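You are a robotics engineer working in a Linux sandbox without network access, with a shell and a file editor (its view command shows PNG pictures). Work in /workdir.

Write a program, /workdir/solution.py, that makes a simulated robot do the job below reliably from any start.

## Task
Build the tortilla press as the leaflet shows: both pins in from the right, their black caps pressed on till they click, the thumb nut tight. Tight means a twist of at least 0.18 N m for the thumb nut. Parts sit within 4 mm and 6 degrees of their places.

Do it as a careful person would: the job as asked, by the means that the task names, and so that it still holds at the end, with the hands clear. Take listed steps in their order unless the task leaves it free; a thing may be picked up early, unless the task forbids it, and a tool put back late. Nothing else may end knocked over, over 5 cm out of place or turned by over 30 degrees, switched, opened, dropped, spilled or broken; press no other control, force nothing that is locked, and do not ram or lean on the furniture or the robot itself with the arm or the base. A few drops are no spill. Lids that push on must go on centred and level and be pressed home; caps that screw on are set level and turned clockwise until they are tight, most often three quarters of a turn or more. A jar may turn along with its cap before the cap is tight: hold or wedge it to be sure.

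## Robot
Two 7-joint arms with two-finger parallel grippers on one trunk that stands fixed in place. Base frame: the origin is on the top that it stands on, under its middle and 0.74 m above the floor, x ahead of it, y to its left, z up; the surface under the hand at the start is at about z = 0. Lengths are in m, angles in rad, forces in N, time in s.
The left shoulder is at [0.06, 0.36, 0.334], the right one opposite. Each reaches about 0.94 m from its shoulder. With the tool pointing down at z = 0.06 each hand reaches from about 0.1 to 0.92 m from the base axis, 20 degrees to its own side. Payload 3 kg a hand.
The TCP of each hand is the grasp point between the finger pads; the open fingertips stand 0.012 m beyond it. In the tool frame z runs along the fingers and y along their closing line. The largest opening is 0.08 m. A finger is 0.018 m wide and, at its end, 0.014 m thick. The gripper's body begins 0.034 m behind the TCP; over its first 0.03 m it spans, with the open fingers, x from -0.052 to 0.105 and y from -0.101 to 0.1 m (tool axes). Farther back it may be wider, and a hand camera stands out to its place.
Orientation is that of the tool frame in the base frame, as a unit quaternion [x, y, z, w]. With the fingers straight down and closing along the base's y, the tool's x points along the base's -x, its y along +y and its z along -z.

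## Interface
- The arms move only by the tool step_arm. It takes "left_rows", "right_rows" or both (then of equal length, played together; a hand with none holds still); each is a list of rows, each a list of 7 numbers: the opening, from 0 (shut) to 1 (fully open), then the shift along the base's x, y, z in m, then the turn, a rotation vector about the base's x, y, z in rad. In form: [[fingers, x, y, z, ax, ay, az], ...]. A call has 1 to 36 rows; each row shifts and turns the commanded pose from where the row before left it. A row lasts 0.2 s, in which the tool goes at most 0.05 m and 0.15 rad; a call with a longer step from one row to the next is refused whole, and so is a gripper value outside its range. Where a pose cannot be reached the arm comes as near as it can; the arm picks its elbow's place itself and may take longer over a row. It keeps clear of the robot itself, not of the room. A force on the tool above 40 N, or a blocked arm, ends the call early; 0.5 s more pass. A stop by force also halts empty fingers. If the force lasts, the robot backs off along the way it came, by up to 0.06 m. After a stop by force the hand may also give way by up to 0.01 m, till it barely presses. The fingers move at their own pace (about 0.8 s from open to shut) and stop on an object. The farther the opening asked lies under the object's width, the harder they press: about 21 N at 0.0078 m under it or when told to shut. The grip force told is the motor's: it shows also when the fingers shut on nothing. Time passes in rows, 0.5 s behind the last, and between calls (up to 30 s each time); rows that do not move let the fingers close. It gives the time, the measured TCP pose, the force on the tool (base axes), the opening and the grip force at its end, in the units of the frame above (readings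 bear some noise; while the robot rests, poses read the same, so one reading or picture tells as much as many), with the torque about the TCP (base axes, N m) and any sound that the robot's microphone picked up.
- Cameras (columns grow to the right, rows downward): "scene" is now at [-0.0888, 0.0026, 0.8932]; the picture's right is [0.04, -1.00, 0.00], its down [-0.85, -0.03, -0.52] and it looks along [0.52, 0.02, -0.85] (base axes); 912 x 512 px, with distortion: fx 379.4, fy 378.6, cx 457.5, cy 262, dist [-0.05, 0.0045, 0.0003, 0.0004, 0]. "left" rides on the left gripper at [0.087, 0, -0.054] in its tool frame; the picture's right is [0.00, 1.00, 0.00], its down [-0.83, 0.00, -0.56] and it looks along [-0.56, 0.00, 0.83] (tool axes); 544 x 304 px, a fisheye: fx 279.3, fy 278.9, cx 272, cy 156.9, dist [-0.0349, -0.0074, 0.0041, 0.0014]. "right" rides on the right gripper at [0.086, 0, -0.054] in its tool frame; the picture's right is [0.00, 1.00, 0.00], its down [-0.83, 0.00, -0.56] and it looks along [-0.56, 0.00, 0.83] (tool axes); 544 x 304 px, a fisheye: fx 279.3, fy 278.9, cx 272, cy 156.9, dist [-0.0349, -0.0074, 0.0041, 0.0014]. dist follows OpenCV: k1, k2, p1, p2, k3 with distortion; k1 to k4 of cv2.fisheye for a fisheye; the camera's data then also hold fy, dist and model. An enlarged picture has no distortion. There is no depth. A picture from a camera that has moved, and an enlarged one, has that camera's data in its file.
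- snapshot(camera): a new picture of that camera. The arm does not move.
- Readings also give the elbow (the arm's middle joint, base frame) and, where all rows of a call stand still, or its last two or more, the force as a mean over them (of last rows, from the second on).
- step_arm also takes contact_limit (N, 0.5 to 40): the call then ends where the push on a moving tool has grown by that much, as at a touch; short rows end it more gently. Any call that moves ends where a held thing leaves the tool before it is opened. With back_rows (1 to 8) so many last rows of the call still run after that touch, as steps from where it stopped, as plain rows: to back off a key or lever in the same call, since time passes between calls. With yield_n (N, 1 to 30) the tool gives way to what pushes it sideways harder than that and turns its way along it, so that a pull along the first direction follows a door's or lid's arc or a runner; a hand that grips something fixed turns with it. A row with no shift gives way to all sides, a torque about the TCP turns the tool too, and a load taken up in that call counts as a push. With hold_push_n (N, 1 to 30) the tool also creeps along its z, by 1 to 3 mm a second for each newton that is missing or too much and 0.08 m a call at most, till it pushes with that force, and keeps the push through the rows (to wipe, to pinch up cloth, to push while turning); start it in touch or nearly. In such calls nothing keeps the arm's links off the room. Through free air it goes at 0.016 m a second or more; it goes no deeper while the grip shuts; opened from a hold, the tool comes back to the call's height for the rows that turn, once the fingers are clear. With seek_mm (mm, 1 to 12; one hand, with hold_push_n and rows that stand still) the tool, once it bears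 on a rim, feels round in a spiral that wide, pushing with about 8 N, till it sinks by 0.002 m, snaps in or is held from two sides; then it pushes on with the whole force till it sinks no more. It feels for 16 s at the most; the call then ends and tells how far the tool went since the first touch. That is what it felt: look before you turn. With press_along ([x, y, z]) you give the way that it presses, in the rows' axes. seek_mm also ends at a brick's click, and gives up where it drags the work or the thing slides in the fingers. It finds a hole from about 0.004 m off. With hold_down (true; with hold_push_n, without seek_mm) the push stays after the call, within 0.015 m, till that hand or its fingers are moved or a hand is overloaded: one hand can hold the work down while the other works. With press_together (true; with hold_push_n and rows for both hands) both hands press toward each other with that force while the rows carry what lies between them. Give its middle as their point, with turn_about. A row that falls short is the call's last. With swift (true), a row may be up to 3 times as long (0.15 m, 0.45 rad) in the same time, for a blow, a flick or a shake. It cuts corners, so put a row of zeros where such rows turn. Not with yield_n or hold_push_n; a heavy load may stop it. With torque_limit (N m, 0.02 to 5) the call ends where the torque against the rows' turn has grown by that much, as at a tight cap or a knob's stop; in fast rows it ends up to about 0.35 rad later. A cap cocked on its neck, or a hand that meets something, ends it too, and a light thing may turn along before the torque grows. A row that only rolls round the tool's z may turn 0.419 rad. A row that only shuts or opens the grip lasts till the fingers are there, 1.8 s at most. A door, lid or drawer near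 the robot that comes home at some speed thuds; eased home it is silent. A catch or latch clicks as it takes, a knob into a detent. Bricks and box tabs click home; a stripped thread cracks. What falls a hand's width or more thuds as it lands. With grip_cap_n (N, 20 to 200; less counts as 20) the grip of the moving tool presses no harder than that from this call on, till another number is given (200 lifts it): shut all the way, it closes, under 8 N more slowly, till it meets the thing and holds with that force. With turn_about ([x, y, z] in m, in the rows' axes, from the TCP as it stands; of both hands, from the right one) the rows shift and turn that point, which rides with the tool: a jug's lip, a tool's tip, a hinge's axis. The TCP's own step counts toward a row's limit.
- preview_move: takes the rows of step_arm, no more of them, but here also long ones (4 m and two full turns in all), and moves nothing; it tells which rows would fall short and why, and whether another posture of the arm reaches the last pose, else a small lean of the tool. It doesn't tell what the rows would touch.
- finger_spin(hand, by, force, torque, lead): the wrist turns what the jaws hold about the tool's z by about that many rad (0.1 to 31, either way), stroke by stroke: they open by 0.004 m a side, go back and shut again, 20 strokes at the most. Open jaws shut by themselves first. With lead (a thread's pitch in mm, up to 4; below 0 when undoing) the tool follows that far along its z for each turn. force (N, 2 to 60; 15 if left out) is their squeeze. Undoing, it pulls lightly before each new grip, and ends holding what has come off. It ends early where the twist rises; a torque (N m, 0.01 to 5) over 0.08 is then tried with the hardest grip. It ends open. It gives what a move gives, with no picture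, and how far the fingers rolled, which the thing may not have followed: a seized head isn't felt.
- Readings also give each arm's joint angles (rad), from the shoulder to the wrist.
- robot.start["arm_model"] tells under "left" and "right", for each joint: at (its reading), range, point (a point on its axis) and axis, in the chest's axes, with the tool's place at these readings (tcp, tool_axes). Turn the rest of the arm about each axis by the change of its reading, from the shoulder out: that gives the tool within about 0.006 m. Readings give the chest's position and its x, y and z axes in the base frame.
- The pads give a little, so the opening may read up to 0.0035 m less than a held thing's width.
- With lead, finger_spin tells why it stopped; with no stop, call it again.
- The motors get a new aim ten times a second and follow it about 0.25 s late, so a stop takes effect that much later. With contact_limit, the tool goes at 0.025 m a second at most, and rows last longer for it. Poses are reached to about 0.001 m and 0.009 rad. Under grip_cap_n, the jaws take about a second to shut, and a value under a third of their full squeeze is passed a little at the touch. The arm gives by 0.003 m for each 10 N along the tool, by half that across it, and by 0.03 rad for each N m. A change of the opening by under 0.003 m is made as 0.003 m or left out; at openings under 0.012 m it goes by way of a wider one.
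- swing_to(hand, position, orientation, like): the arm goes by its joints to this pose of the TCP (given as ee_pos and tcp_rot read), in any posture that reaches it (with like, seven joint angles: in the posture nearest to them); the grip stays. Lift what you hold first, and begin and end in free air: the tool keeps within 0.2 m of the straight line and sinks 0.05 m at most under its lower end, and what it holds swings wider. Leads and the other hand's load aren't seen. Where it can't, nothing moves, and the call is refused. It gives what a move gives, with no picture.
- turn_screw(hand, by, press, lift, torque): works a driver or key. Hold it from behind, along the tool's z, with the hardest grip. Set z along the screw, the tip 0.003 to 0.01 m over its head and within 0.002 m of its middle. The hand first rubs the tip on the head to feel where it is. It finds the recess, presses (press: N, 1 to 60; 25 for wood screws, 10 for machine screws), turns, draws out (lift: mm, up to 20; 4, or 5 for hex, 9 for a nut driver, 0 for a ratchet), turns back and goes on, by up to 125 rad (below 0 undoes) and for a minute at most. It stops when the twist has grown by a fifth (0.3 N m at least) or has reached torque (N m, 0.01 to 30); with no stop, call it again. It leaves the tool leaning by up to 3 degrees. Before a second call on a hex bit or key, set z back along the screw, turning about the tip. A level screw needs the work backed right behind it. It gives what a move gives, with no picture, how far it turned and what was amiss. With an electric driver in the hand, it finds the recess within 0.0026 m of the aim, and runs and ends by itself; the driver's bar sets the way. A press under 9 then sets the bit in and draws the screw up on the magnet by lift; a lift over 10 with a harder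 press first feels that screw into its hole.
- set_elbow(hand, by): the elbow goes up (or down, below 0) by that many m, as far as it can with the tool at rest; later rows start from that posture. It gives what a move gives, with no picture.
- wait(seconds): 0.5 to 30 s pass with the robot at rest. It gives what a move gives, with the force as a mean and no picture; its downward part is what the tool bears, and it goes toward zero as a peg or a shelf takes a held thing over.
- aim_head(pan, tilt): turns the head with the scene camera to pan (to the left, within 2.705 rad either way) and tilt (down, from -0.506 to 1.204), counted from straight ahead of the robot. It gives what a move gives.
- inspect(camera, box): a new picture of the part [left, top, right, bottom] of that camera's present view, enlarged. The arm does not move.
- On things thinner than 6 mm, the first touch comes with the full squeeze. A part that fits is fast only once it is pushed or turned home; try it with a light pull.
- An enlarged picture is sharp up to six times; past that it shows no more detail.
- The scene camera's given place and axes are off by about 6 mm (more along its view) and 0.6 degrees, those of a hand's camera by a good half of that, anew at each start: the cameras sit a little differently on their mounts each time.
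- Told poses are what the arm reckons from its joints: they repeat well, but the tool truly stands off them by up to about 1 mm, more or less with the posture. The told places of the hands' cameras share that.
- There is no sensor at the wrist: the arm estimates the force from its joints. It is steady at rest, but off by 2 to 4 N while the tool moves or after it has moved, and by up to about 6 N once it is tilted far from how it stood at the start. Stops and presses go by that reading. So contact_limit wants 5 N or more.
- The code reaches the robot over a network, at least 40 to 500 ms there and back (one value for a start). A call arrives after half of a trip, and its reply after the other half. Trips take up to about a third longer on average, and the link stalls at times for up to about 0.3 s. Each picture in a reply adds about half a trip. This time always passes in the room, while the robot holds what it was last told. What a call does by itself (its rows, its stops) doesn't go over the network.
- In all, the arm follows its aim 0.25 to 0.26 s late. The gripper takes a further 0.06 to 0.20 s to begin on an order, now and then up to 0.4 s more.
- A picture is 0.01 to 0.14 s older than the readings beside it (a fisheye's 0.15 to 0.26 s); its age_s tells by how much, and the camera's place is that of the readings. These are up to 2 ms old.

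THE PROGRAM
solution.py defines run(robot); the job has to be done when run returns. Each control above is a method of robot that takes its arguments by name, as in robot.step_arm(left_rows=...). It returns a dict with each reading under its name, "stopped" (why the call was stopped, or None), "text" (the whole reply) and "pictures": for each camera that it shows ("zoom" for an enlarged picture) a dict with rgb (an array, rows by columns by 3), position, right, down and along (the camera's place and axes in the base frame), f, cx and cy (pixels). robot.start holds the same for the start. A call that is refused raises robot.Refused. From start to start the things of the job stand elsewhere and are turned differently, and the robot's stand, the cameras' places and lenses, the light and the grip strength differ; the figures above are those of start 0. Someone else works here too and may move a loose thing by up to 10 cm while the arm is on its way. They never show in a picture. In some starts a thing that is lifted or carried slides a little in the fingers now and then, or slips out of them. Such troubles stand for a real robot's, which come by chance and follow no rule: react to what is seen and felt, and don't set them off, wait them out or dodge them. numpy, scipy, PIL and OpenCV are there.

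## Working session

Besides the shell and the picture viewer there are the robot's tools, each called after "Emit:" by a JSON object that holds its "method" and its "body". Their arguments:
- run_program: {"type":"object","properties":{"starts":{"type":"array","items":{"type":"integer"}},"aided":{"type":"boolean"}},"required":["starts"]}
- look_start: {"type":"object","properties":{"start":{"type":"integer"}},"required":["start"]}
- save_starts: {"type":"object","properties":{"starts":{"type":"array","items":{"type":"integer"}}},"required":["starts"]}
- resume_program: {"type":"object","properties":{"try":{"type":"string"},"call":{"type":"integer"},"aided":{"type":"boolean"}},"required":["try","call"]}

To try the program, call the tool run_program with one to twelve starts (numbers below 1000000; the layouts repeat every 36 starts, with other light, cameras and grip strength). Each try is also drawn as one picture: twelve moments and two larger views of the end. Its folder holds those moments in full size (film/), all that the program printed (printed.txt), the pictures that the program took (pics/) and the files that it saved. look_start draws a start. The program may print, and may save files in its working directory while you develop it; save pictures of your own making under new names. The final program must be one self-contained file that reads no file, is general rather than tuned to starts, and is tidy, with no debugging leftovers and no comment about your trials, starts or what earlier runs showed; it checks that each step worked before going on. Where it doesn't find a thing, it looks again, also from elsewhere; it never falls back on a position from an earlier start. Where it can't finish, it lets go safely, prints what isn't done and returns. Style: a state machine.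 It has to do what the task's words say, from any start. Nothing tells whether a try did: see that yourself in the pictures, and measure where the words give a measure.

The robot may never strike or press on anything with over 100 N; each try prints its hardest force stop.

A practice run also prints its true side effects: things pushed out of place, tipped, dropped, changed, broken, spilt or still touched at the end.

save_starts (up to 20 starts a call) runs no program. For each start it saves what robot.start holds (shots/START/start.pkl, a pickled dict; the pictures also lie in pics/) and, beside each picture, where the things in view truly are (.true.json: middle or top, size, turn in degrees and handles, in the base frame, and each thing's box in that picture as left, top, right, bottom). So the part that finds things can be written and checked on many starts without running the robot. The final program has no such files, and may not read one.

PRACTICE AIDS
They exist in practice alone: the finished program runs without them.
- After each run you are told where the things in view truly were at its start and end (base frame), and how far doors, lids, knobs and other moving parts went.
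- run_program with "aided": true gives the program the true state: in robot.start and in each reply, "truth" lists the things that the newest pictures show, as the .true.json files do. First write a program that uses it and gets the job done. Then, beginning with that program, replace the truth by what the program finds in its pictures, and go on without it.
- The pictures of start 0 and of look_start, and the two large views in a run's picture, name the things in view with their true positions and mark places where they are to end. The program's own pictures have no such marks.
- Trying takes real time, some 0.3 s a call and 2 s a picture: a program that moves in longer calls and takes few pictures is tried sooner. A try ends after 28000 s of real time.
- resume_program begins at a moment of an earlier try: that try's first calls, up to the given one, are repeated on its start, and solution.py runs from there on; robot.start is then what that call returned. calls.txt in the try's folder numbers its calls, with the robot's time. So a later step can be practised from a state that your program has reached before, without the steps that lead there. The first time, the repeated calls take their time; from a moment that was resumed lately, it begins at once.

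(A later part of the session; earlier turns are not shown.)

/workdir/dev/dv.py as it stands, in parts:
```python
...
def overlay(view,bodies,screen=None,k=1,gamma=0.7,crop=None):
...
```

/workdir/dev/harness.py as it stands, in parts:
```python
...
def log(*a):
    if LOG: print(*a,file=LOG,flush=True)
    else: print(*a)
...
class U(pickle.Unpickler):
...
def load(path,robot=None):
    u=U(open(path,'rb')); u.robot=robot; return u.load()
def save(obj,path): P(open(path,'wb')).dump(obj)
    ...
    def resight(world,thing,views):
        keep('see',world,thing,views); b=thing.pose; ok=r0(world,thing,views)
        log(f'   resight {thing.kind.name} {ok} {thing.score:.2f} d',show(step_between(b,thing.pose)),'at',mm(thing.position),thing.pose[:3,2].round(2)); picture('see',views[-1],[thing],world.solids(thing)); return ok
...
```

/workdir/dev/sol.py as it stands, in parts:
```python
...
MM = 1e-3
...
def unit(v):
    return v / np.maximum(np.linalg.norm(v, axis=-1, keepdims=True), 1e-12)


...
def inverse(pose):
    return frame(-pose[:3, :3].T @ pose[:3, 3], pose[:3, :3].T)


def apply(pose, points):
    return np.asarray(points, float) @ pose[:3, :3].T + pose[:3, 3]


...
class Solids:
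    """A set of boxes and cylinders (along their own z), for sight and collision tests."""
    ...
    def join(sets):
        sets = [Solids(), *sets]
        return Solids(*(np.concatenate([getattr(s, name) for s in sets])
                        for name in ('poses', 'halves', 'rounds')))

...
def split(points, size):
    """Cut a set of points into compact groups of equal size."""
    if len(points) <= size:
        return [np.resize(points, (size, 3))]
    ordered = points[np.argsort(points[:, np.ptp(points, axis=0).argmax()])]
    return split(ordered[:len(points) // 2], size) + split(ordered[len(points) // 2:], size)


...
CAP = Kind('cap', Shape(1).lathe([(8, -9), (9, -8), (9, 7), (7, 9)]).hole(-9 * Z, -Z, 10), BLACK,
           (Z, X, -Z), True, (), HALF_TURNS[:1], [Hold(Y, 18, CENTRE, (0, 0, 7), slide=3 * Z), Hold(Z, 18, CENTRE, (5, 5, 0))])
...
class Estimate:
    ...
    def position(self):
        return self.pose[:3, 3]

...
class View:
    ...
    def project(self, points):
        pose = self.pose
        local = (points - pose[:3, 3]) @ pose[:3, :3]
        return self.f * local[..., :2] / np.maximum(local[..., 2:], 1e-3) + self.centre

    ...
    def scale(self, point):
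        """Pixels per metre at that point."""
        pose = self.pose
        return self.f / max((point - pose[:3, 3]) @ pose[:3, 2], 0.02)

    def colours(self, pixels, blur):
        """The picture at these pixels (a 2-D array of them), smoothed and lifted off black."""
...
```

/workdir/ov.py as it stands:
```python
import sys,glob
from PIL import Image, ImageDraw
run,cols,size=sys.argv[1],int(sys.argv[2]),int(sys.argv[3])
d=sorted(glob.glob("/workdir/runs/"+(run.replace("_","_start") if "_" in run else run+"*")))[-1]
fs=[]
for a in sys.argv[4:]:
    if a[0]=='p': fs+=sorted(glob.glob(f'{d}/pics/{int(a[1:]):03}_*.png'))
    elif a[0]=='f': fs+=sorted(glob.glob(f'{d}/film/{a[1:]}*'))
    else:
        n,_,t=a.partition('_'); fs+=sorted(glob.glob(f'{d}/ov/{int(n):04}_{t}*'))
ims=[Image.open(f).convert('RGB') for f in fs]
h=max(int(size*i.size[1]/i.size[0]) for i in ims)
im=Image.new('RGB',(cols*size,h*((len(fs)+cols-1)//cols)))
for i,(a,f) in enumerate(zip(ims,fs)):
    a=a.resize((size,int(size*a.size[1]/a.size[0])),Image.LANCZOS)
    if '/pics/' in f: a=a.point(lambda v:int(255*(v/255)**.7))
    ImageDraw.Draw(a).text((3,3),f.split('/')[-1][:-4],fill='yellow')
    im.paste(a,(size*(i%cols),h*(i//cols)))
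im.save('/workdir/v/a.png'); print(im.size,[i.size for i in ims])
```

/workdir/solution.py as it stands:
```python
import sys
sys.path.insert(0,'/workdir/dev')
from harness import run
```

View /workdir/v/a.png

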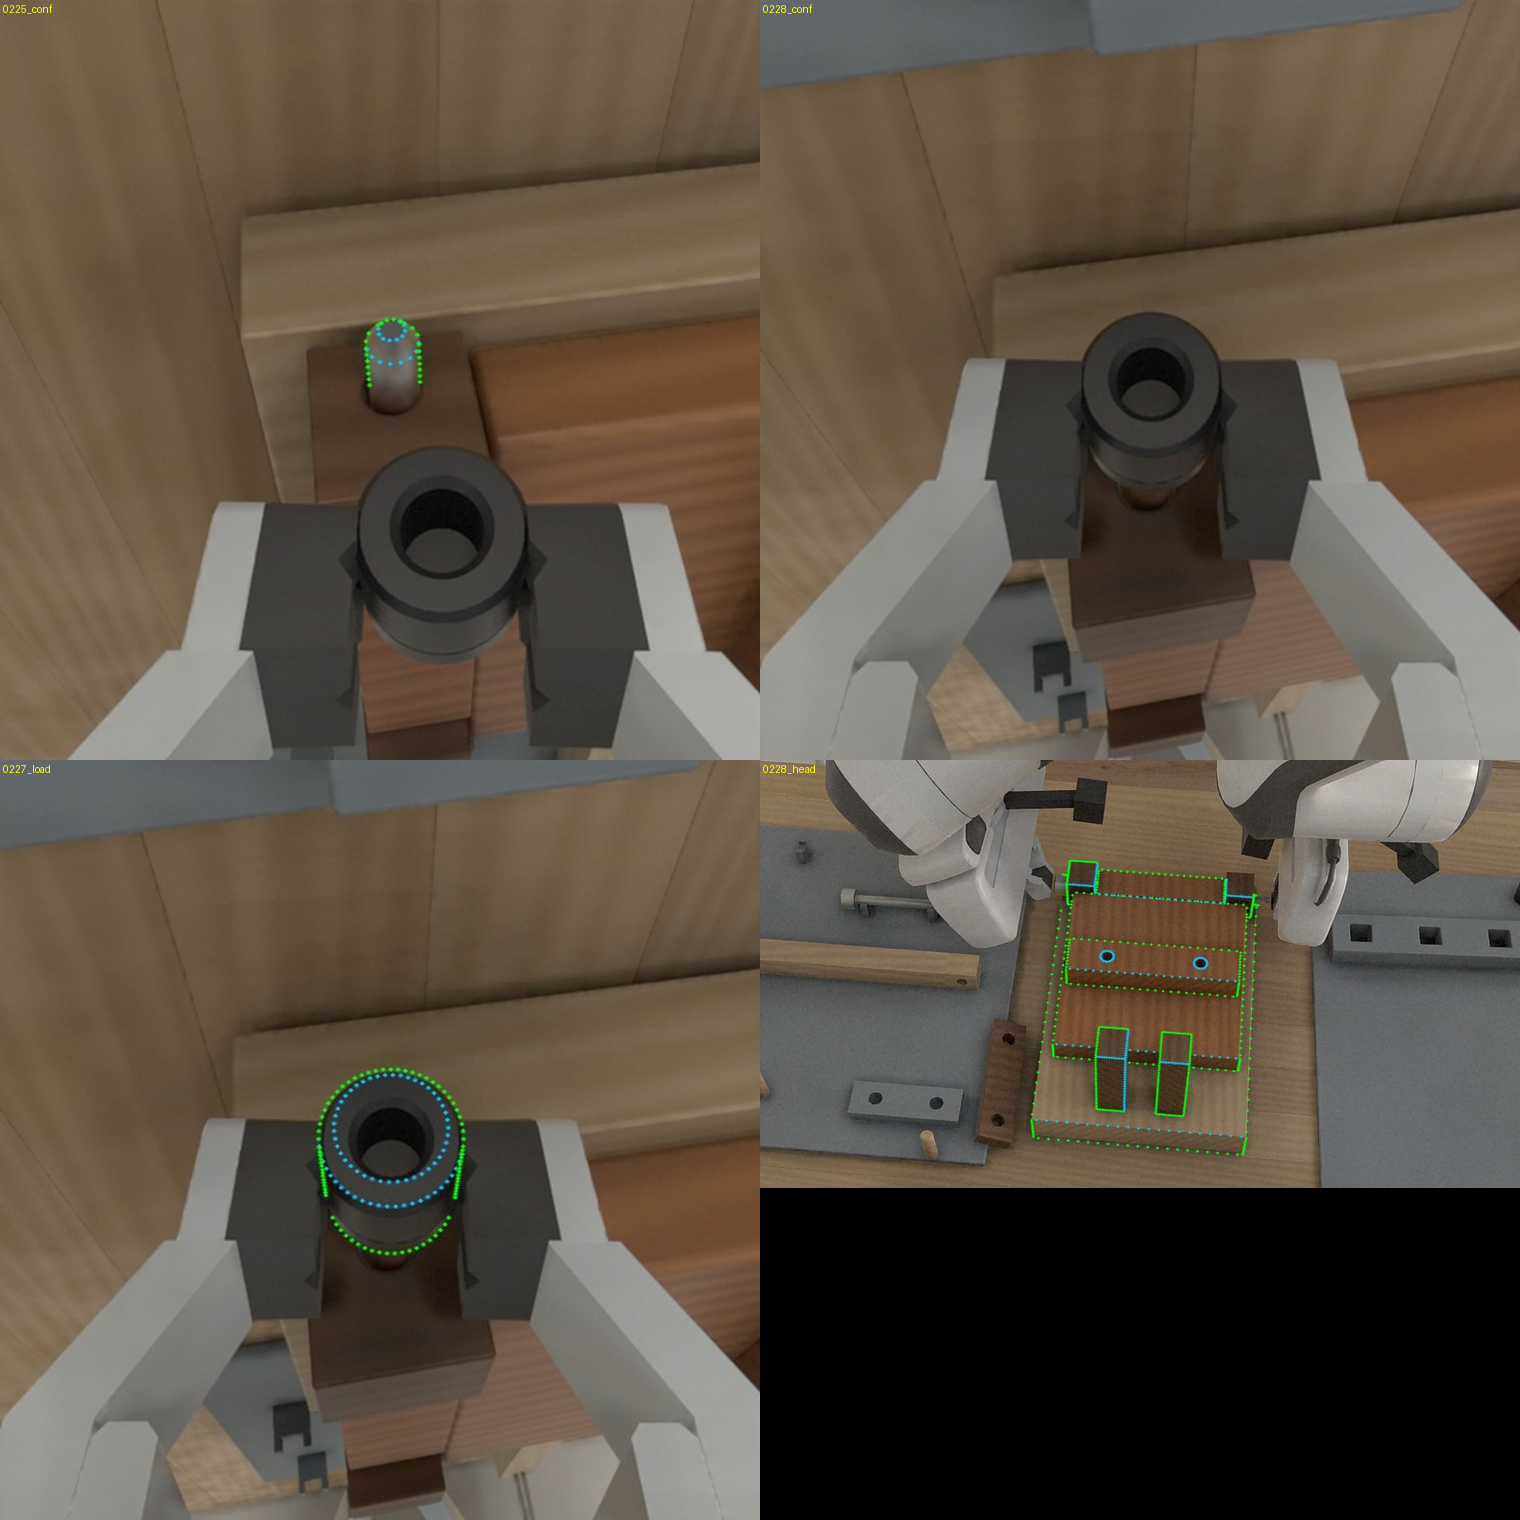

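```bash
cd /workdir; ls runs/034_start1/ov | grep "^02[01]"; python3 ov.py 034_1 3 500 209 211 216_load; cp v/a.png v/b.png;  python3 ov.py 034_8 3 500 296 298 302_load; python3 - <<'E'
from PIL import Image
a,b=Image.open('/workdir/v/b.png'),Image.open('/workdir/v/a.png')
c=Image.new('RGB',(a.width,a.height+b.height)); c.paste(a,(0,0)); c.paste(b,(0,a.height)); c.save('/workdir/v/a.png')
E
cat src/30_fit.py
```

```text
0203_conf.jpg
0203_head.jpg
0203_reg.jpg
0209_see.jpg
0211_see.jpg
0216_load.jpg
(1500, 500) [(544, 544), (544, 544), (544, 544)]
(1500, 500) [(544, 544), (544, 544), (544, 544)]


# ---------------------------------------------------------------- fitting models to pictures

class Estimate:
    """A pose that a fit may adjust, with what was believed about it beforehand."""

    def __init__(self, pose=None, shape=None, shift=1.0, rotation=1.0):
        self.pose = np.eye(4) if pose is None else pose
        self.shape, self.riders = shape, []
        self.believe(shift, rotation)

    def believe(self, shift, rotation, axes=np.eye(3)):
        """Take the present pose as known within these spreads along and about the axes."""
        scaled = np.kron(np.eye(2), axes) / np.r_[np.broadcast_to(shift, 3), np.broadcast_to(rotation, 3)]
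        self.prior, self.info = self.pose, scaled @ scaled.T
        return self

    def move_to(self, pose):
        """Give it a new pose, and take along what rides on it."""
        for rider in self.riders:
            rider.pose = pose @ inverse(self.pose) @ rider.pose
        self.pose = pose

    @property
    def position(self):
        return self.pose[:3, 3]

    @property
    def solids(self):
        return self.shape.solids.moved(self.pose)


def told_pose(picture):
    axes = np.array([picture['right'], picture['down'], picture['along']]).T
    return frame(picture['position'], Rotation.from_matrix(axes).as_matrix())


class View:
    """An enlarged picture. `mount` corrects the camera's seat, `stance` the arm's reckoning;
    `white` is the camera's tone of the press base, `screen` the solids of the robot that may hide things."""

    def __init__(self, picture, camera, carrier, stance):
        self.rgb = picture['rgb']
        self.told = frame((carrier @ camera.seat)[:3, 3], told_pose(picture)[:3, :3])
        self.f, self.centre = picture['f'], np.array([picture['cx'], picture['cy']]) - 0.5
        self.size = np.array(self.rgb.shape[1::-1])
        self.mount, self.white, self.stance, self.screen = camera.mount, camera.white, stance, Solids()

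    @property
    def pose(self):
        seated = self.told @ self.mount.pose
        return frame(seated[:3, 3] + self.stance.position, self.stance.pose[:3, :3] @ seated[:3, :3])

    @property
    def eye(self):
        return self.pose[:3, 3]

    def project(self, points):
        pose = self.pose
        local = (points - pose[:3, 3]) @ pose[:3, :3]
        return self.f * local[..., :2] / np.maximum(local[..., 2:], 1e-3) + self.centre

    def contains(self, pixels, margin=2):
        return ((pixels > margin) & (pixels < self.size - 1 - margin)).all(-1)

    def rays(self, pixels):
        local = np.c_[(pixels - self.centre) / self.f, np.ones(len(pixels))]
        return unit(local @ self.pose[:3, :3].T)

    def on_level(self, pixels, height):
        rays = self.rays(pixels)
        return self.eye + rays * ((height - self.eye[2]) / np.minimum(rays[:, 2:], -1e-3))

    def scale(self, point):
        """Pixels per metre at that point."""
        pose = self.pose
        return self.f / max((point - pose[:3, 3]) @ pose[:3, 2], 0.02)

    def colours(self, pixels, blur):
        """The picture at these pixels (a 2-D array of them), smoothed and lifted off black."""
        low = np.clip(pixels.min((0, 1)) - 3 * blur, 0, self.size - 2).astype(int)
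        high = np.clip(pixels.max((0, 1)) + 3 * blur + 2, low + 2, self.size).astype(int)
        patch = self.rgb[low[1]:high[1], low[0]:high[0]].astype(np.float32)
        patch = cv2.GaussianBlur(patch, (4 * blur + 1,) * 2, blur)
        return cv2.remap(patch, (pixels - low).astype(np.float32), None, cv2.INTER_LINEAR,
                         borderMode=cv2.BORDER_REPLICATE) + BLACK_LEVEL


NEAREST = 30 * MM
Trace = namedtuple('Trace', 'points normals outer')


def trace(view, body, screen):
    """The edges of a body that the view shows: points in the body's frame, their
    normals in the picture, and which of them lie on the silhouette."""
    eye = view.eye
    local, tangents, outward = body.shape.outline(apply(inverse(body.pose), eye))
    points = apply(body.pose, local)
    pixels = view.project(points)
    keep = np.flatnonzero(view.contains(pixels, 3) & (np.linalg.norm(points - eye, axis=1) > NEAREST))
    hiding = Solids.join([body.solids.grown(-0.15 * MM), screen])
    keep = keep[~hiding.hide(points[keep] + 0.4 * MM * unit(eye - points[keep]), eye)]
    points, pixels, axes = points[keep], pixels[keep], body.pose[:3, :3].T
    along = unit(view.project(points + 0.1 * MM * tangents[keep] @ axes) - pixels)
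    normals = along[:, ::-1] * (1, -1)
    side = ((view.project(points + 0.1 * MM * outward[keep] @ axes) - pixels) * normals).sum(1)
    normals[side < 0] *= -1
    return Trace(local[keep], normals, outward[keep].any(1))


def find_edges(view, pixels, normals, reach):
    """Search along each normal for the likeliest edge: its offset in pixels and its strength (0 to 1)."""
    pitch = 1 if reach <= 14 else 2
    n = int(np.ceil(reach / pitch)) + 2
    offsets = np.arange(-n, n + 1) * pitch
    line = pixels[:, None] + offsets[None, :, None] * normals[:, None]
    aside = 2 * pitch * normals[:, None, ::-1] * (1, -1)
    profile = view.colours(np.concatenate([line - aside, line, line + aside]), pitch)
    profile = profile.reshape(3, len(pixels), -1, 3).sum(0) / 3
    change = (profile[:, 2:] - profile[:, :-2]) / profile.mean(1)[:, None] @ TONES
    slope = np.sqrt(np.einsum('ijk,ijk->ij', change, change))
    before, here, after = slope[:, :-2], slope[:, 1:-1], slope[:, 2:]
    strength = here ** 2 / (here ** 2 + EDGE_CONTRAST ** 2) * ((here >= before) & (here > after))
    merit = strength * here ** 0.25 * np.exp(-0.5 * (offsets[2:-2] / (0.6 * reach)) ** 2)
    best = np.arange(len(pixels)), merit.argmax(1)
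    bend = np.minimum(before[best] - 2 * here[best] + after[best], -1e-9)
    fraction = np.clip(0.5 * (before[best] - after[best]) / bend, -0.5, 0.5)
    return offsets[2:-2][best[1]] + pitch * fraction, strength[best]


TONES = np.array([[0.3, 0.5, 0.2], [1.5, -1.5, 0], [0, 1.5, -1.5]], np.float32).T
BLACK_LEVEL = 12
EDGE_CONTRAST = 0.06
EDGE_SPREAD = 0.5
EDGE_COUNT = 20
MODEL_SPREAD = 0.15 * MM
BEVEL = 0.2 * MM
PLAY = 0.5 * MM
Match = namedtuple('Match', 'view body')


def fit(matches, free, screen, reaches, steps=2):
    """Adjust the `free` estimates until the bodies' edges lie on those in the views.

    `reaches` are the shrinking search distances in metres. Some errors are shared by all edges of
    a body: its outline may be a little larger or smaller, and a rider has some play."""
    slots = {id(e): slice(6 * i, 6 * i + 6) for i, e in enumerate(free)}
    bodies = list({id(m.body): m.body for m in matches}.values())
    for stage, reach in enumerate(reaches):
        if stage % 2 == 0:
            traces = [trace(view, body, Solids.join([screen, view.screen] + [b.solids for b in bodies if b is not body]))
                      for view, body in matches]
        for _ in range(steps):
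            hessian, gradient = np.zeros((6 * len(free),) * 2), np.zeros(6 * len(free))
            for estimate in free:
                slot = slots[id(estimate)]
                hessian[slot, slot] += estimate.info
                gradient[slot] += estimate.info @ step_between(estimate.pose, estimate.prior)
            for (view, body), edges in zip(matches, traces):
                if len(edges.points) < 4:
                    continue
                camera = view.pose
                axes, eye = camera[:3, :3], camera[:3, 3]
                points = apply(body.pose, edges.points)
                local = (points - eye) @ axes
                flat = local[:, :2] / local[:, 2:]
                scale = view.f / np.median(local[:, 2])
                span = np.clip(reach * scale, 2.0, 60.0)
                offset, strength = find_edges(view, view.f * flat + view.centre, edges.normals, span)
                weight = strength / (1 + (offset / max(0.3 * span, 0.8)) ** 2) ** 2
                weight *= min(1, EDGE_COUNT / max(weight.sum(), 1)) / max(EDGE_SPREAD, 0.08 * span, MODEL_SPREAD * scale) ** 2
                pull = view.f / local[:, 2:] * np.c_[edges.normals, -(edges.normals * flat).sum(1)]
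                world = pull @ axes.T
                rows = np.zeros((len(points), len(gradient)))
                for mover in free:
                    if body is mover or body in mover.riders:
                        rows[:, slots[id(mover)]] = np.c_[world, cross(points - mover.position, world)]
                if id(view.stance) in slots:
                    rows[:, slots[id(view.stance)]] = -np.c_[world, cross(points - eye, world)]
                if id(view.mount) in slots:
                    rows[:, slots[id(view.mount)]] = -np.c_[pull, cross(local, pull)]
                play = PLAY * any(body in mover.riders for mover in free)
                shared = scale * np.c_[play * edges.normals, BEVEL * edges.outer]
                weighted = rows.T * weight
                weighted -= weighted @ shared @ np.linalg.solve(np.eye(3) + shared.T * weight @ shared, shared.T * weight)
                hessian += weighted @ rows
                gradient += weighted @ offset
            change = np.linalg.solve(hessian, gradient)
            for estimate in free:
                estimate.move_to(nudged(estimate.pose, change[slots[id(estimate)]]))
```

View /workdir/v/a.png

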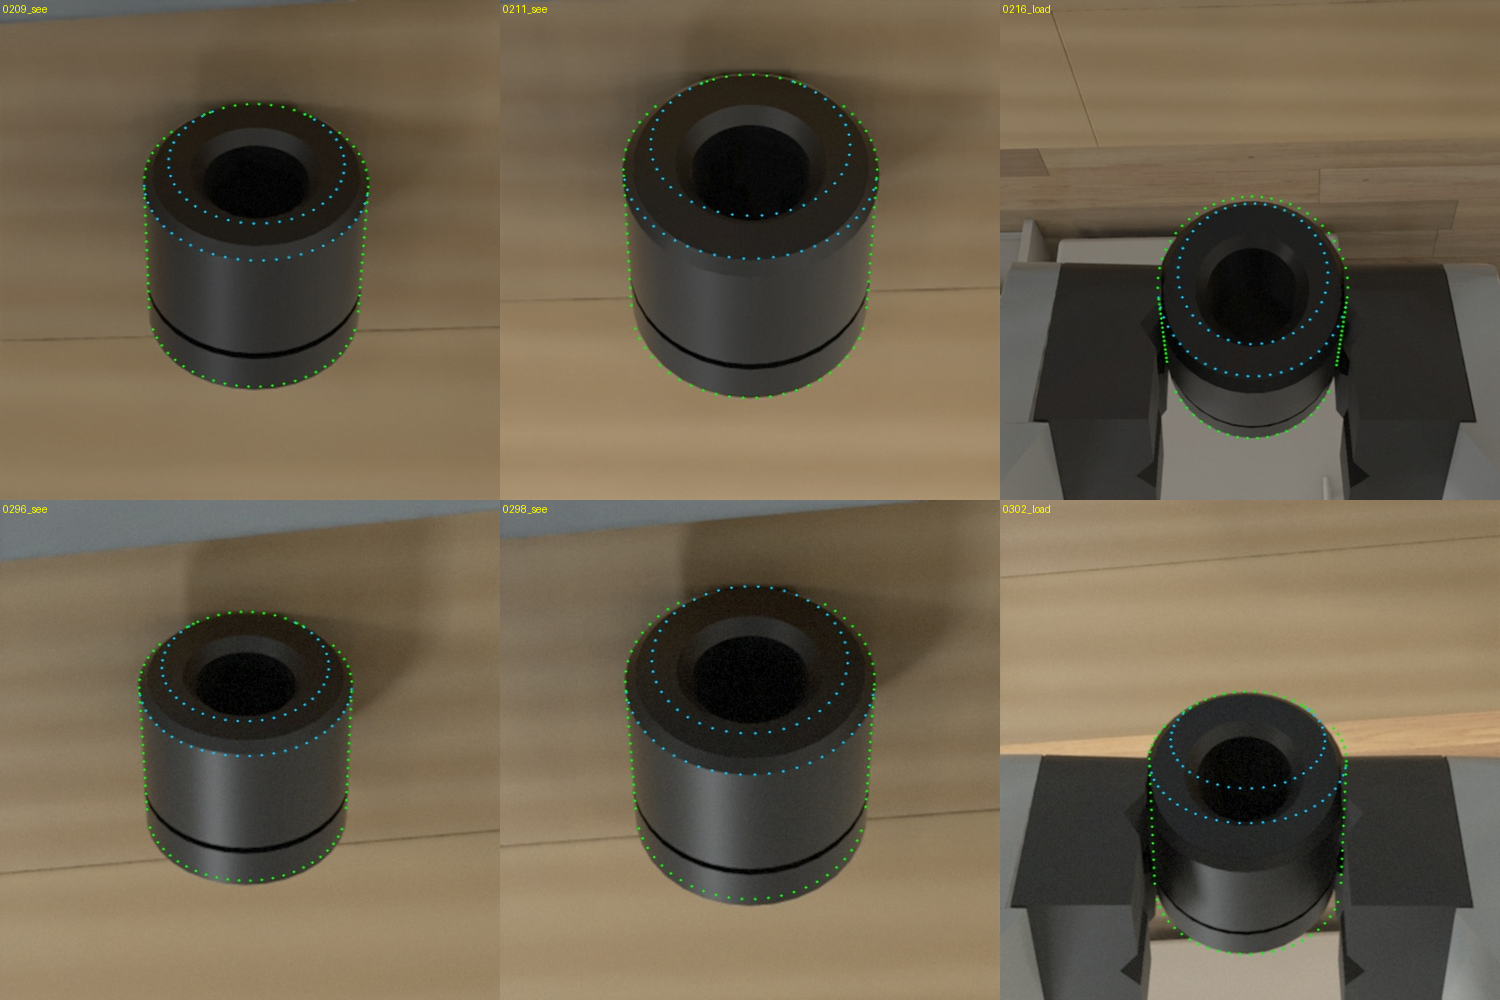

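```bash
cd /workdir; cat src/40_find.py | sed -n 1,130p; sed -n '/^class Shape/,$p' src/10_geometry.py; cat dev/cfg.json; for d in runs/*/fits; do echo -n "$d:$(ls $d | wc -l) "; done
```

```text
# ---------------------------------------------------------------- finding things

TONE_SPREAD = np.array([0.085, 0.085, 0.45], np.float32)
DIRECTIONS, GUESSES = 8, 25
SURE, LIKELY, PLAIN, FAINT = 0.68, 0.6, 0.5, 0.4
LOCKED = 1e-5
TABLE = (0.12, -0.5), (0.82, 0.54)


def tones(colours):
    """Redness, blueness and brightness of colours, on log scales."""
    logs = np.log(colours)
    return np.stack([logs[..., 0] - logs[..., 1], logs[..., 2] - logs[..., 1], logs.mean(-1)], -1)


def likeness(measured, tone):
    if tone is None:
        return np.ones(measured.shape[:-1])
    tone = np.float32(tone)
    misfit = (measured - tone) / np.maximum(TONE_SPREAD, 0.35 * np.abs(tone))
    return np.exp(-0.5 * np.einsum('...i,...i', misfit, misfit))


def tones_at(view, points):
    return tones(view.colours(view.project(points)[:, None], 2)[:, 0])


def in_sight(view, points, screen):
    """Which of the points the view shows."""
    seen = view.contains(view.project(points))
    seen[seen] = ~Solids.join([screen, view.screen]).hide(points[seen], view.eye)
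    return seen


def edges_found(thing, view, screen, tolerance=0.6 * MM):
    """How many of the thing's edge points the view bears out, and how many it should show."""
    traced = trace(view, thing, Solids.join([screen, view.screen]))
    if len(traced.points) < 8:
        return 0, 0
    points = apply(thing.pose, traced.points)
    span = max(tolerance * view.scale(points.mean(0)), 1.2)
    offsets, strengths = find_edges(view, view.project(points), traced.normals, 2 * span)
    weights = np.where(traced.outer, 1, 0.5)
    return strengths * np.exp(-0.5 * (offsets / span) ** 2) @ weights, weights.sum()


def support(thing, views, screen, tolerance=0.6 * MM):
    """How well the views bear out a thing's pose: the share of its edges that are there, the share of its
    body that has its colour, and from how many standpoints it is wholly seen."""
    edges, colours, shares = [], [], Counter()
    core = apply(thing.pose, thing.shape.core)
    for view in views:
        seen = in_sight(view, core, screen)
        found, expected = edges_found(thing, view, screen, tolerance)
        if seen.any() and expected:
            edges.append(seen.mean() * found / expected)
            colours.append(seen.mean() * likeness(tones_at(view, core[seen]) - view.white, thing.kind.tone).mean())
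            shares[id(view.stance)] += seen.mean()
    total = max(shares.total(), 1e-6)
    return sum(edges) / total, sum(colours) / total, sum(min(share, 1) for share in shares.values())


class Chart:
    """The views from one standpoint, laid flat on the table like a map."""

    PITCH = 1.25 * MM

    def __init__(self, views, low, high):
        self.eye, self.white, self.screen = views[0].eye, views[0].white, views[0].screen
        self.low, self.size = low, np.ceil((high - low) / self.PITCH).astype(int)
        image = np.full((*self.size[::-1], 3), 60, np.float32)
        shown = np.zeros(self.size[::-1], np.uint8)
        for view in sorted(views, key=lambda v: v.f):
            lens = np.array([[view.f, 0, view.centre[0]], [0, view.f, view.centre[1]], [0, 0, 1]])
            ground = np.array([self.PITCH * X, self.PITCH * Y, np.r_[low, 0] - view.eye]).T
            warp = partial(cv2.warpPerspective, M=lens @ view.pose[:3, :3].T @ ground, dsize=tuple(self.size),
                           flags=cv2.INTER_LINEAR | cv2.WARP_INVERSE_MAP, borderMode=cv2.BORDER_TRANSPARENT)
            warp(cv2.GaussianBlur(view.rgb.astype(np.float32), (5, 5), 1) + BLACK_LEVEL, dst=image)
            warp(np.ones(view.size[::-1], np.uint8), dst=shown)
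        self.shown = cv2.erode(shown, np.ones((5, 5)), borderValue=0) > 0
        self.tones = (tones(cv2.blur(image, (3, 3))) - self.white).astype(np.float32)
        mixed = cv2.transform(np.log(image), TONES.T)
        across, down = (cv2.Sobel(mixed, -1, *order, scale=0.25) for order in ((1, 0), (0, 1)))
        total = np.ones((1, 3), np.float32)
        xx, xy, yy = (cv2.transform(a * b, total) for a, b in ((across, across), (across, down), (down, down)))
        strength = (xx + yy) / (xx + yy + (2 * EDGE_CONTRAST) ** 2) * self.shown * 255
        direction = np.round(np.arctan2(2 * xy, xx - yy) / (2 * np.pi) * DIRECTIONS).astype(np.int8) % DIRECTIONS
        sharp = [(strength * (direction == k)).astype(np.uint8) for k in range(DIRECTIONS)]
        self.edges = [np.maximum(sharp[k], np.maximum(sharp[k - 1], sharp[(k + 1) % DIRECTIONS]) // 4 * 3)
                      for k in range(DIRECTIONS)]

    def cells(self, points):
        """Where points appear on the chart."""
        flat = self.eye[:2] + (points[..., :2] - self.eye[:2]) * self.eye[2] / (self.eye[2] - points[..., 2:])
        return (flat - self.low) / self.PITCH

    def indices(self, points):
        cells = np.clip(np.round(self.cells(points)), 0, self.size - 1).astype(np.int32)
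        return cells[..., 0] + cells[..., 1] * self.size[0]

    def unexplained(self, things):
        """The part of the chart that is shown and isn't taken up by these things."""
        mask = self.shown.astype(np.uint8)
        for thing in things:
            for hull in thing.shape.hulls:
                cells = np.round(self.cells(apply(thing.pose, hull))).astype(np.int32)
                cv2.fillConvexPoly(mask, cv2.convexHull(cells), 0)
        return mask

    def prepare(self, kind, step):
        """Lay out what the search for that kind looks up: edges by direction, then its colour."""
        spread = np.ones((max(int(step / self.PITCH) | 1, 3),) * 2, np.uint8)
        colour = (255 * likeness(self.tones, kind.tone) * self.shown).astype(np.uint8)
        self.maps = np.stack([cv2.dilate(e, spread) for e in self.edges] + [colour])

    def hints(self, kind, places, things):
        """How much each place looks like such a thing, by its colour and by edges near it."""
        width = 2 * int(1.3 * kind.shape.solids.halves[0].min() / self.PITCH) + 5
        free = self.unexplained([thing for thing in things if thing.kind.holds])
        busy = cv2.dilate(np.max(self.edges, 0) * free, np.ones((width, width), np.uint8))
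        indices = self.indices(places)
        return np.minimum(self.maps[-1].take(indices) * 2.0, busy.take(indices)) * free.take(indices) / 255

    def scores(self, kind, places, rotations, thorough):
        """How well such a thing would match in each turn (rows) at each place (columns)."""
        middle, indices = places.mean(0), self.indices(places)[:, None]
        scores = []
        for rotation in rotations:
class Shape:
    """A rigid model: solids, sample points on its edges and on its skin. Sizes are given in mm."""

    def __init__(self, spacing):
        self.spacing = spacing
        self.solids = Solids()
        self.edges = np.zeros((0, 4, 3))
        self.sides = np.zeros((0, 4))
        self.skin = np.zeros((0, 2, 3))
        self.hulls = []

    @cached_property
    def cloud(self):
        return Cloud(self.skin[:, 0])

    @cached_property
    def core(self):
        """Points well inside the solids."""
        random = np.random.default_rng(0)
        areas = np.sort(self.solids.halves)[:, 1:].prod(1)
        which = random.choice(len(areas), 40, p=areas / areas.sum())
        inside = random.uniform(-1, 1, (40, 3)) * np.maximum(self.solids.halves[which] - 3 * MM, 0.3 * MM)
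        inside[self.solids.rounds[which], :2] *= 0.75
        return np.einsum('nij,nj->ni', self.solids.poses[which, :3, :3], inside) + self.solids.poses[which, :3, 3]

    def count(self, length, spacing=None):
        return max(2, int(round(length) / (spacing or self.spacing) + 0.5))

    def add_edges(self, points, tangents, first, second):
        parts = np.broadcast_arrays(np.asarray(points) * MM, tangents, first, second)
        self.edges = np.concatenate([self.edges, np.stack(parts, 1)])

    def add_skin(self, points, normals):
        parts = np.broadcast_arrays(np.asarray(points) * MM, normals)
        self.skin = np.concatenate([self.skin, np.stack(parts, 1)])

    def add_solid(self, centre, half, is_round, rotation=None):
        solid = Solids([frame(np.array(centre) * MM, rotation)], [np.array(half) * MM], [is_round])
        self.solids = Solids.join([self.solids, solid])

    def line(self, start, end, first, second):
        start, end = np.array(start, float), np.array(end, float)
        n = int(3.3 * np.sqrt(self.count(np.linalg.norm(end - start))))
        points = start + (np.arange(n)[:, None] + 0.5) / n * (end - start)
        self.add_edges(points, unit(end - start), first, second)
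        return self

    def box(self, xs, ys, zs, drawn=True):
        bounds = np.array([xs, ys, zs], float)
        centre, half = bounds.mean(1), np.abs(np.diff(bounds)[:, 0]) / 2
        self.add_solid(centre, half, False)
        self.hulls.append((centre + half * list(itertools.product((-1, 1), repeat=3))) * MM)
        for i in range(3):
            j, k = (i + 1) % 3, (i + 2) % 3
            a, b, c = np.eye(3)[[i, j, k]]
            if drawn:
                for s, t in itertools.product((-1, 1), repeat=2):
                    middle = centre + s * half[j] * b + t * half[k] * c
                    self.line(middle - half[i] * a, middle + half[i] * a, s * b, t * c)
            u, v = (np.linspace(-1, 1, self.count(2 * half[m], 2.5 * self.spacing) + 1) * half[m]
                    for m in (j, k))
            grid = (u[:, None, None] * b + v[None, :, None] * c).reshape(-1, 3)
            for s in (-1, 1):
                self.add_skin(centre + s * half[i] * a + grid, s * a)
        return self

    def include(self, other, position, rotation):
        """Add another shape, shifted and turned."""
        pose = frame(np.array(position) * MM, rotation)
        self.solids = Solids.join([self.solids, other.solids.moved(pose)])
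        self.add_skin(apply(pose, other.skin[:, 0]) / MM, other.skin[:, 1] @ rotation.T)
        self.add_edges(apply(pose, other.edges[:, 0]) / MM, *other.edges[:, 1:].transpose(1, 0, 2) @ rotation.T)
        self.hulls += [apply(pose, hull) for hull in other.hulls]
        return self

    def ring(self, radius, least=12):
        n = max(least, self.count(2 * np.pi * radius))
        angles = (np.arange(n) + 0.5) * 2 * np.pi / n
        return np.stack([np.cos(angles), np.sin(angles), np.zeros(n)], 1)

    def hole(self, centre, normal, diameter):
        radial = self.ring(diameter / 2, 20) @ turn_onto(Z, normal).T
        self.add_edges(centre + radial * diameter / 2, np.cross(normal, radial), normal, normal)
        return self

    def square_hole(self, centre, width):
        corners = centre + width / 2 * np.array([[1, 1, 0], [-1, 1, 0], [-1, -1, 0], [1, -1, 0]])
        for i in range(4):
            self.line(corners[i - 1], corners[i], Z, Z)
        return self

    def lathe(self, profile, at=(0, 0)):
        """A turned solid along z; the profile lists (radius, height) from the bottom up."""
        at = np.r_[at, 0.0]
        profile = np.array([(0, profile[0][1]), *profile, (0, profile[-1][1])], float)
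        run = np.diff(profile, axis=0)
        normals = unit(np.stack([run[:, 1], -run[:, 0]], 1))
        hull = []
        for (radius, height), below, above in zip(profile[1:-1], normals, normals[1:]):
            radial = self.ring(radius)
            self.add_edges(at + radial * radius + height * Z, np.cross(Z, radial),
                           radial * below[0] + Z * below[1], radial * above[0] + Z * above[1])
            hull.append(at + self.ring(0) * radius + height * Z)
        self.hulls.append(np.concatenate(hull) * MM)
        for (r0, z0), (r1, z1), normal in zip(profile, profile[1:], normals):
            for f in np.linspace(0, 1, self.count(np.hypot(r1 - r0, z1 - z0), 2.5 * self.spacing)):
                radial = self.ring(max(r0, r1) / 2.5, 8)
                self.add_skin(at + radial * (r0 + f * (r1 - r0)) + (z0 + f * (z1 - z0)) * Z,
                              radial * normal[0] + Z * normal[1])
            if z1 > z0:
                radius = min(r0, r1)
                self.add_solid(at + (z0 + z1) / 2 * Z, (radius, radius, (z1 - z0) / 2), True)
                n = self.count(z1 - z0)
                f = (np.arange(n)[:, None] + 0.5) / n
                points = ((1 - f) * (r0, z0) + f * (r1, z1)) * MM
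                self.sides = np.concatenate([self.sides, np.c_[points, np.tile(normal, (n, 1))]])
                self.lathe_at = at * MM
        return self

    def outline(self, eye):
        """Edge points that face the eye (own frame): points, tangents, and outward
        normals, which are zero where the edge isn't part of the silhouette."""
        points, tangents, first, second = self.edges.transpose(1, 0, 2)
        sight = unit(eye - points)
        a, b = (sight * first).sum(1), (sight * second).sum(1)
        keep = np.maximum(a, b) > 0.1
        outward = (first + second) * (np.minimum(a, b) < 0)[:, None]
        found = [(points[keep], tangents[keep], outward[keep])]
        if len(self.sides):
            eye = eye - self.lathe_at
            radius, height, nr, nz = self.sides.T
            cosine = (radius - nz * (eye[2] - height) / nr) / max(np.hypot(*eye[:2]), 1e-6)
            keep = np.abs(cosine) < 0.98
            radius, height, nr, nz = self.sides[keep].T[:, :, None]
            for sign in (-1, 1):
                angle = np.arctan2(eye[1], eye[0]) + sign * np.arccos(cosine[keep])
                radial = np.stack([np.cos(angle), np.sin(angle), 0 * angle], 1)
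                found.append((self.lathe_at + radial * radius + Z * height,
                              Z * nr - radial * nz, radial * nr + Z * nz))
        return tuple(np.concatenate(column) for column in zip(*found))
{"keep": "1", "maxt": "5"}runs/011_start2/fits:35 runs/012_start2/fits:45 runs/012_start5/fits:27 runs/014_start2/fits:10 runs/015_start2/fits:31 runs/017_start2/fits:1 runs/018_start2/fits:31 runs/019_start2/fits:10 runs/020_start2/fits:20 runs/021_start2/fits:22 runs/022_start2/fits:16 runs/023_start2/fits:28 runs/024_start2/fits:6 runs/029_start0/fits:91 runs/029_start13/fits:49 runs/029_start14/fits:33 runs/029_start4/fits:25 runs/029_start7/fits:87 runs/029_start8/fits:111 runs/032_start0/fits:211 runs/032_start13/fits:176 runs/032_start14/fits:54 runs/032_start27/fits:137 runs/032_start4/fits:205 runs/032_start8/fits:69 runs/033_start1/fits:8 runs/033_start14/fits:8 runs/033_start27/fits:8 runs/033_start30/fits:8 runs/033_start6/fits:8 runs/033_start8/fits:8 runs/034_start1/fits:69 runs/034_start14/fits:33 runs/034_start27/fits:175 runs/034_start30/fits:172 runs/034_start6/fits:18 runs/034_start8/fits:89 
```

```bash
cd /workdir/dev; cat > t50.py <<'E'
import glob,sys,pickle
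from harness import *
out=[]
for f in sorted(glob.glob('../runs/0[23][0-9]_*/fits/*_see.pkl')):
    try: world,thing,views=load(f)
    except Exception as e: continue
    if thing.kind is CAP: out.append(f)
open('caps.txt','w').write('\n'.join(out)); print(len(out))
tiles=[]
for f in out:
    world,thing,views=load(f); ok=resight(world,thing,views); v=views[-1]
    eye=apply(inverse(thing.pose),v.eye); a0=np.arctan2(eye[1],eye[0])
    ang=a0+np.linspace(-1,1,15); zs=np.arange(-9,9.01,.1)
    pts=np.stack(np.broadcast_arrays(9*np.cos(ang)[:,None],9*np.sin(ang)[:,None],zs[None]),-1)*MM
    pix=v.project(apply(thing.pose,pts.reshape(-1,3))).reshape(15,-1,2)
    L=np.log(v.colours(pix,1).mean(2)); r=np.median(np.minimum(L[:,:-16],L[:,16:])-L[:,8:-8],0)
    print(f[8:],ok,'%.2f'%thing.score,'groove z %.1f %.2f'%(zs[8+r.argmax()],r.max()),'other %.2f'%(r[zs[8:-8]*zs[8+r.argmax()]<-10].max()),'eye',(unit(eye)[2]).round(2),'px/mm %.0f'%(v.scale(thing.position)*MM))
    im=cv2.resize(overlay(v,[thing],Solids()),(250,250)); tiles.append(im)
while len(tiles)%7: tiles.append(tiles[0]*0)
cv2.imwrite('../v/a.png',np.vstack([np.hstack(tiles[i:i+7]) for i in range(0,len(tiles),7)])[...,::-1])
E
python3 t50.py
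```

```text
68
021_start2/fits/0425_see.pkl True 0.95 groove z 2.9 0.50 other 0.00 eye 0.42 px/mm 13
021_start2/fits/0427_see.pkl True 0.95 groove z 3.0 0.36 other -0.00 eye 0.53 px/mm 15
021_start2/fits/0445_see.pkl False 0.93 groove z -6.2 0.00 other -0.00 eye 0.71 px/mm 13
021_start2/fits/0460_see.pkl True 0.96 groove z 2.6 0.23 other 0.00 eye 0.72 px/mm 13
021_start2/fits/0462_see.pkl True 0.93 groove z 2.4 0.30 other 0.00 eye 0.81 px/mm 15
021_start2/fits/0523_see.pkl True 0.52 groove z 3.6 -0.00 other -0.02 eye 0.76 px/mm 13
029_start0/fits/0244_see.pkl False 0.90 groove z -2.8 0.00 other 0.00 eye 0.82 px/mm 13
029_start0/fits/0266_see.pkl True 0.91 groove z 3.8 0.03 other 0.01 eye 0.81 px/mm 13
029_start0/fits/0268_see.pkl True 0.87 groove z 2.2 0.03 other 0.02 eye 0.71 px/mm 15
029_start0/fits/0286_see.pkl True 0.90 groove z -8.1 0.05 other 0.01 eye 0.83 px/mm 13
029_start0/fits/0288_see.pkl True 0.92 groove z 2.2 0.01 other 0.01 eye 0.9 px/mm 15
029_start7/fits/0208_see.pkl True 0.92 groove z 3.0 0.26 other 0.02 eye 0.43 px/mm 12
029_start7/fits/0212_see.pkl True 0.95 groove z 3.1 1.27 other 0.01 eye -0.44 px/mm 12
029_start7/fits/0214_see.pkl True 0.95 groove z 3.0 1.20 other 0.01 eye -0.55 px/mm 15
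029_start8/fits/0241_see.pkl True 0.91 groove z -4.2 1.09 other 0.00 eye 0.69 px/mm 12
029_start8/fits/0243_see.pkl True 0.88 groove z -4.4 1.10 other 0.01 eye 0.69 px/mm 15
029_start8/fits/0248_see.pkl True 0.75 groove z 6.4 0.12 other 0.02 eye 0.59 px/mm 12
029_start8/fits/0252_see.pkl True 0.75 groove z 5.6 0.02 other 0.01 eye 0.75 px/mm 13
029_start8/fits/0256_see.pkl True 0.74 groove z -7.1 0.01 other 0.00 eye 0.81 px/mm 13
029_start8/fits/0258_see.pkl True 0.74 groove z -6.9 0.01 other 0.00 eye -0.74 px/mm 14
029_start8/fits/0263_see.pkl True 0.90 groove z -4.2 1.11 other 0.01 eye 0.7 px/mm 12
029_start8/fits/0265_see.pkl True 0.88 groove z -4.4 1.11 other 0.01 eye 0.7 px/mm 15
029_start8/fits/0270_see.pkl True 0.70 groove z -5.3 0.29 other 0.03 eye -0.44 px/mm 12
029_start8/fits/0272_see.pkl True 0.69 groove z 6.9 0.03 other 0.00 eye 0.65 px/mm 15
029_start8/fits/0277_see.pkl True 0.57 groove z 6.7 0.03 other -0.00 eye 0.74 px/mm 13
029_start8/fits/0281_see.pkl True 0.58 groove z 7.4 0.03 other 0.00 eye 0.82 px/mm 13
029_start8/fits/0283_see.pkl True 0.73 groove z 6.0 0.01 other 0.01 eye 0.85 px/mm 14
029_start8/fits/0288_see.pkl True 0.70 groove z 4.6 0.02 other 0.01 eye 0.78 px/mm 13
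029_start8/fits/0290_see.pkl True 0.91 groove z 2.4 0.06 other 0.00 eye 0.8 px/mm 14
029_start8/fits/0295_see.pkl True 0.92 groove z 2.6 0.04 other 0.01 eye 0.8 px/mm 12
029_start8/fits/0297_see.pkl True 0.90 groove z 2.3 0.07 other 0.00 eye 0.88 px/mm 14
032_start0/fits/0243_see.pkl True 0.90 groove z 2.5 0.02 other 0.02 eye 0.9 px/mm 13
032_start0/fits/0245_see.pkl True 0.91 groove z -8.0 0.03 other 0.03 eye 0.84 px/mm 15
032_start0/fits/0262_see.pkl True 0.89 groove z 1.4 0.04 other 0.02 eye 0.83 px/mm 13
032_start0/fits/0264_see.pkl True 0.90 groove z 2.4 0.02 other -0.00 eye 0.9 px/mm 15
032_start0/fits/0487_see.pkl True 0.81 groove z 5.9 0.08 other 0.01 eye 0.59 px/mm 13
032_start0/fits/0489_see.pkl True 0.79 groove z 6.4 0.37 other 0.07 eye 0.48 px/mm 15
032_start0/fits/0567_see.pkl True 0.94 groove z 1.8 0.01 other -0.01 eye 0.97 px/mm 13
032_start0/fits/0569_see.pkl True 0.94 groove z 5.4 -0.00 other -0.00 eye 0.99 px/mm 15
032_start13/fits/0206_see.pkl True 0.92 groove z 3.1 1.15 other 0.00 eye -0.72 px/mm 14
032_start13/fits/0210_see.pkl True 0.93 groove z 2.9 1.17 other -0.00 eye -0.58 px/mm 13
032_start13/fits/0212_see.pkl True 0.87 groove z 2.9 1.19 other -0.00 eye -0.71 px/mm 15
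032_start13/fits/0396_see.pkl False 0.84 groove z -2.8 0.00 other -0.00 eye 0.57 px/mm 14Traceback (most recent call last):
  File "/workdir/dev/t50.py", line 17, in <module>
    print(f[8:],ok,'%.2f'%thing.score,'groove z %.1f %.2f'%(zs[8+r.argmax()],r.max()),'other %.2f'%(r[zs[8:-8]*zs[8+r.argmax()]<-10].max()),'eye',(unit(eye)[2]).round(2),'px/mm %.0f'%(v.scale(thing.position)*MM))
                                                                                                    ~~~~~~~~~~~~~~~~~~~~~~~~~~~~~~~~~~~~^^
    return umr_maximum(a, axis, None, out, keepdims, initial, where)
ValueError: zero-size array to reduction operation maximum which has no identity
```

```bash
cd /workdir/dev; cat > t50.py <<'E'
import glob,sys,pickle
from harness import *
out=open('caps.txt').read().split()
tiles=[]
for i,f in enumerate(out):
    world,thing,views=load(f); ok=resight(world,thing,views); v=views[-1]
    c=v.project(thing.position[None])[0]; h=16*MM*v.scale(thing.position)
    im=cv2.getRectSubPix(v.rgb,(int(2*h),int(2*h)),tuple(map(float,c)))
    im=cv2.resize((255*(im/255.)**.6).astype(np.uint8),(160,160),interpolation=cv2.INTER_AREA)
    p=(v.project(apply(thing.pose,np.array([[0,0,-9*MM]])))[0]-c)/h*80+80
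    cv2.circle(im,tuple(p.astype(int)),2,(255,0,0),-1); cv2.putText(im,f'{i} {thing.score:.2f} {ok}',(2,12),0,.45,(255,255,0)); tiles.append(im)
while len(tiles)%10: tiles.append(tiles[0]*0)
cv2.imwrite('../v/a.png',np.vstack([np.hstack(tiles[i:i+10]) for i in range(0,len(tiles),10)])[...,::-1])
E
python3 t50.py
```

```text
(no output)
```

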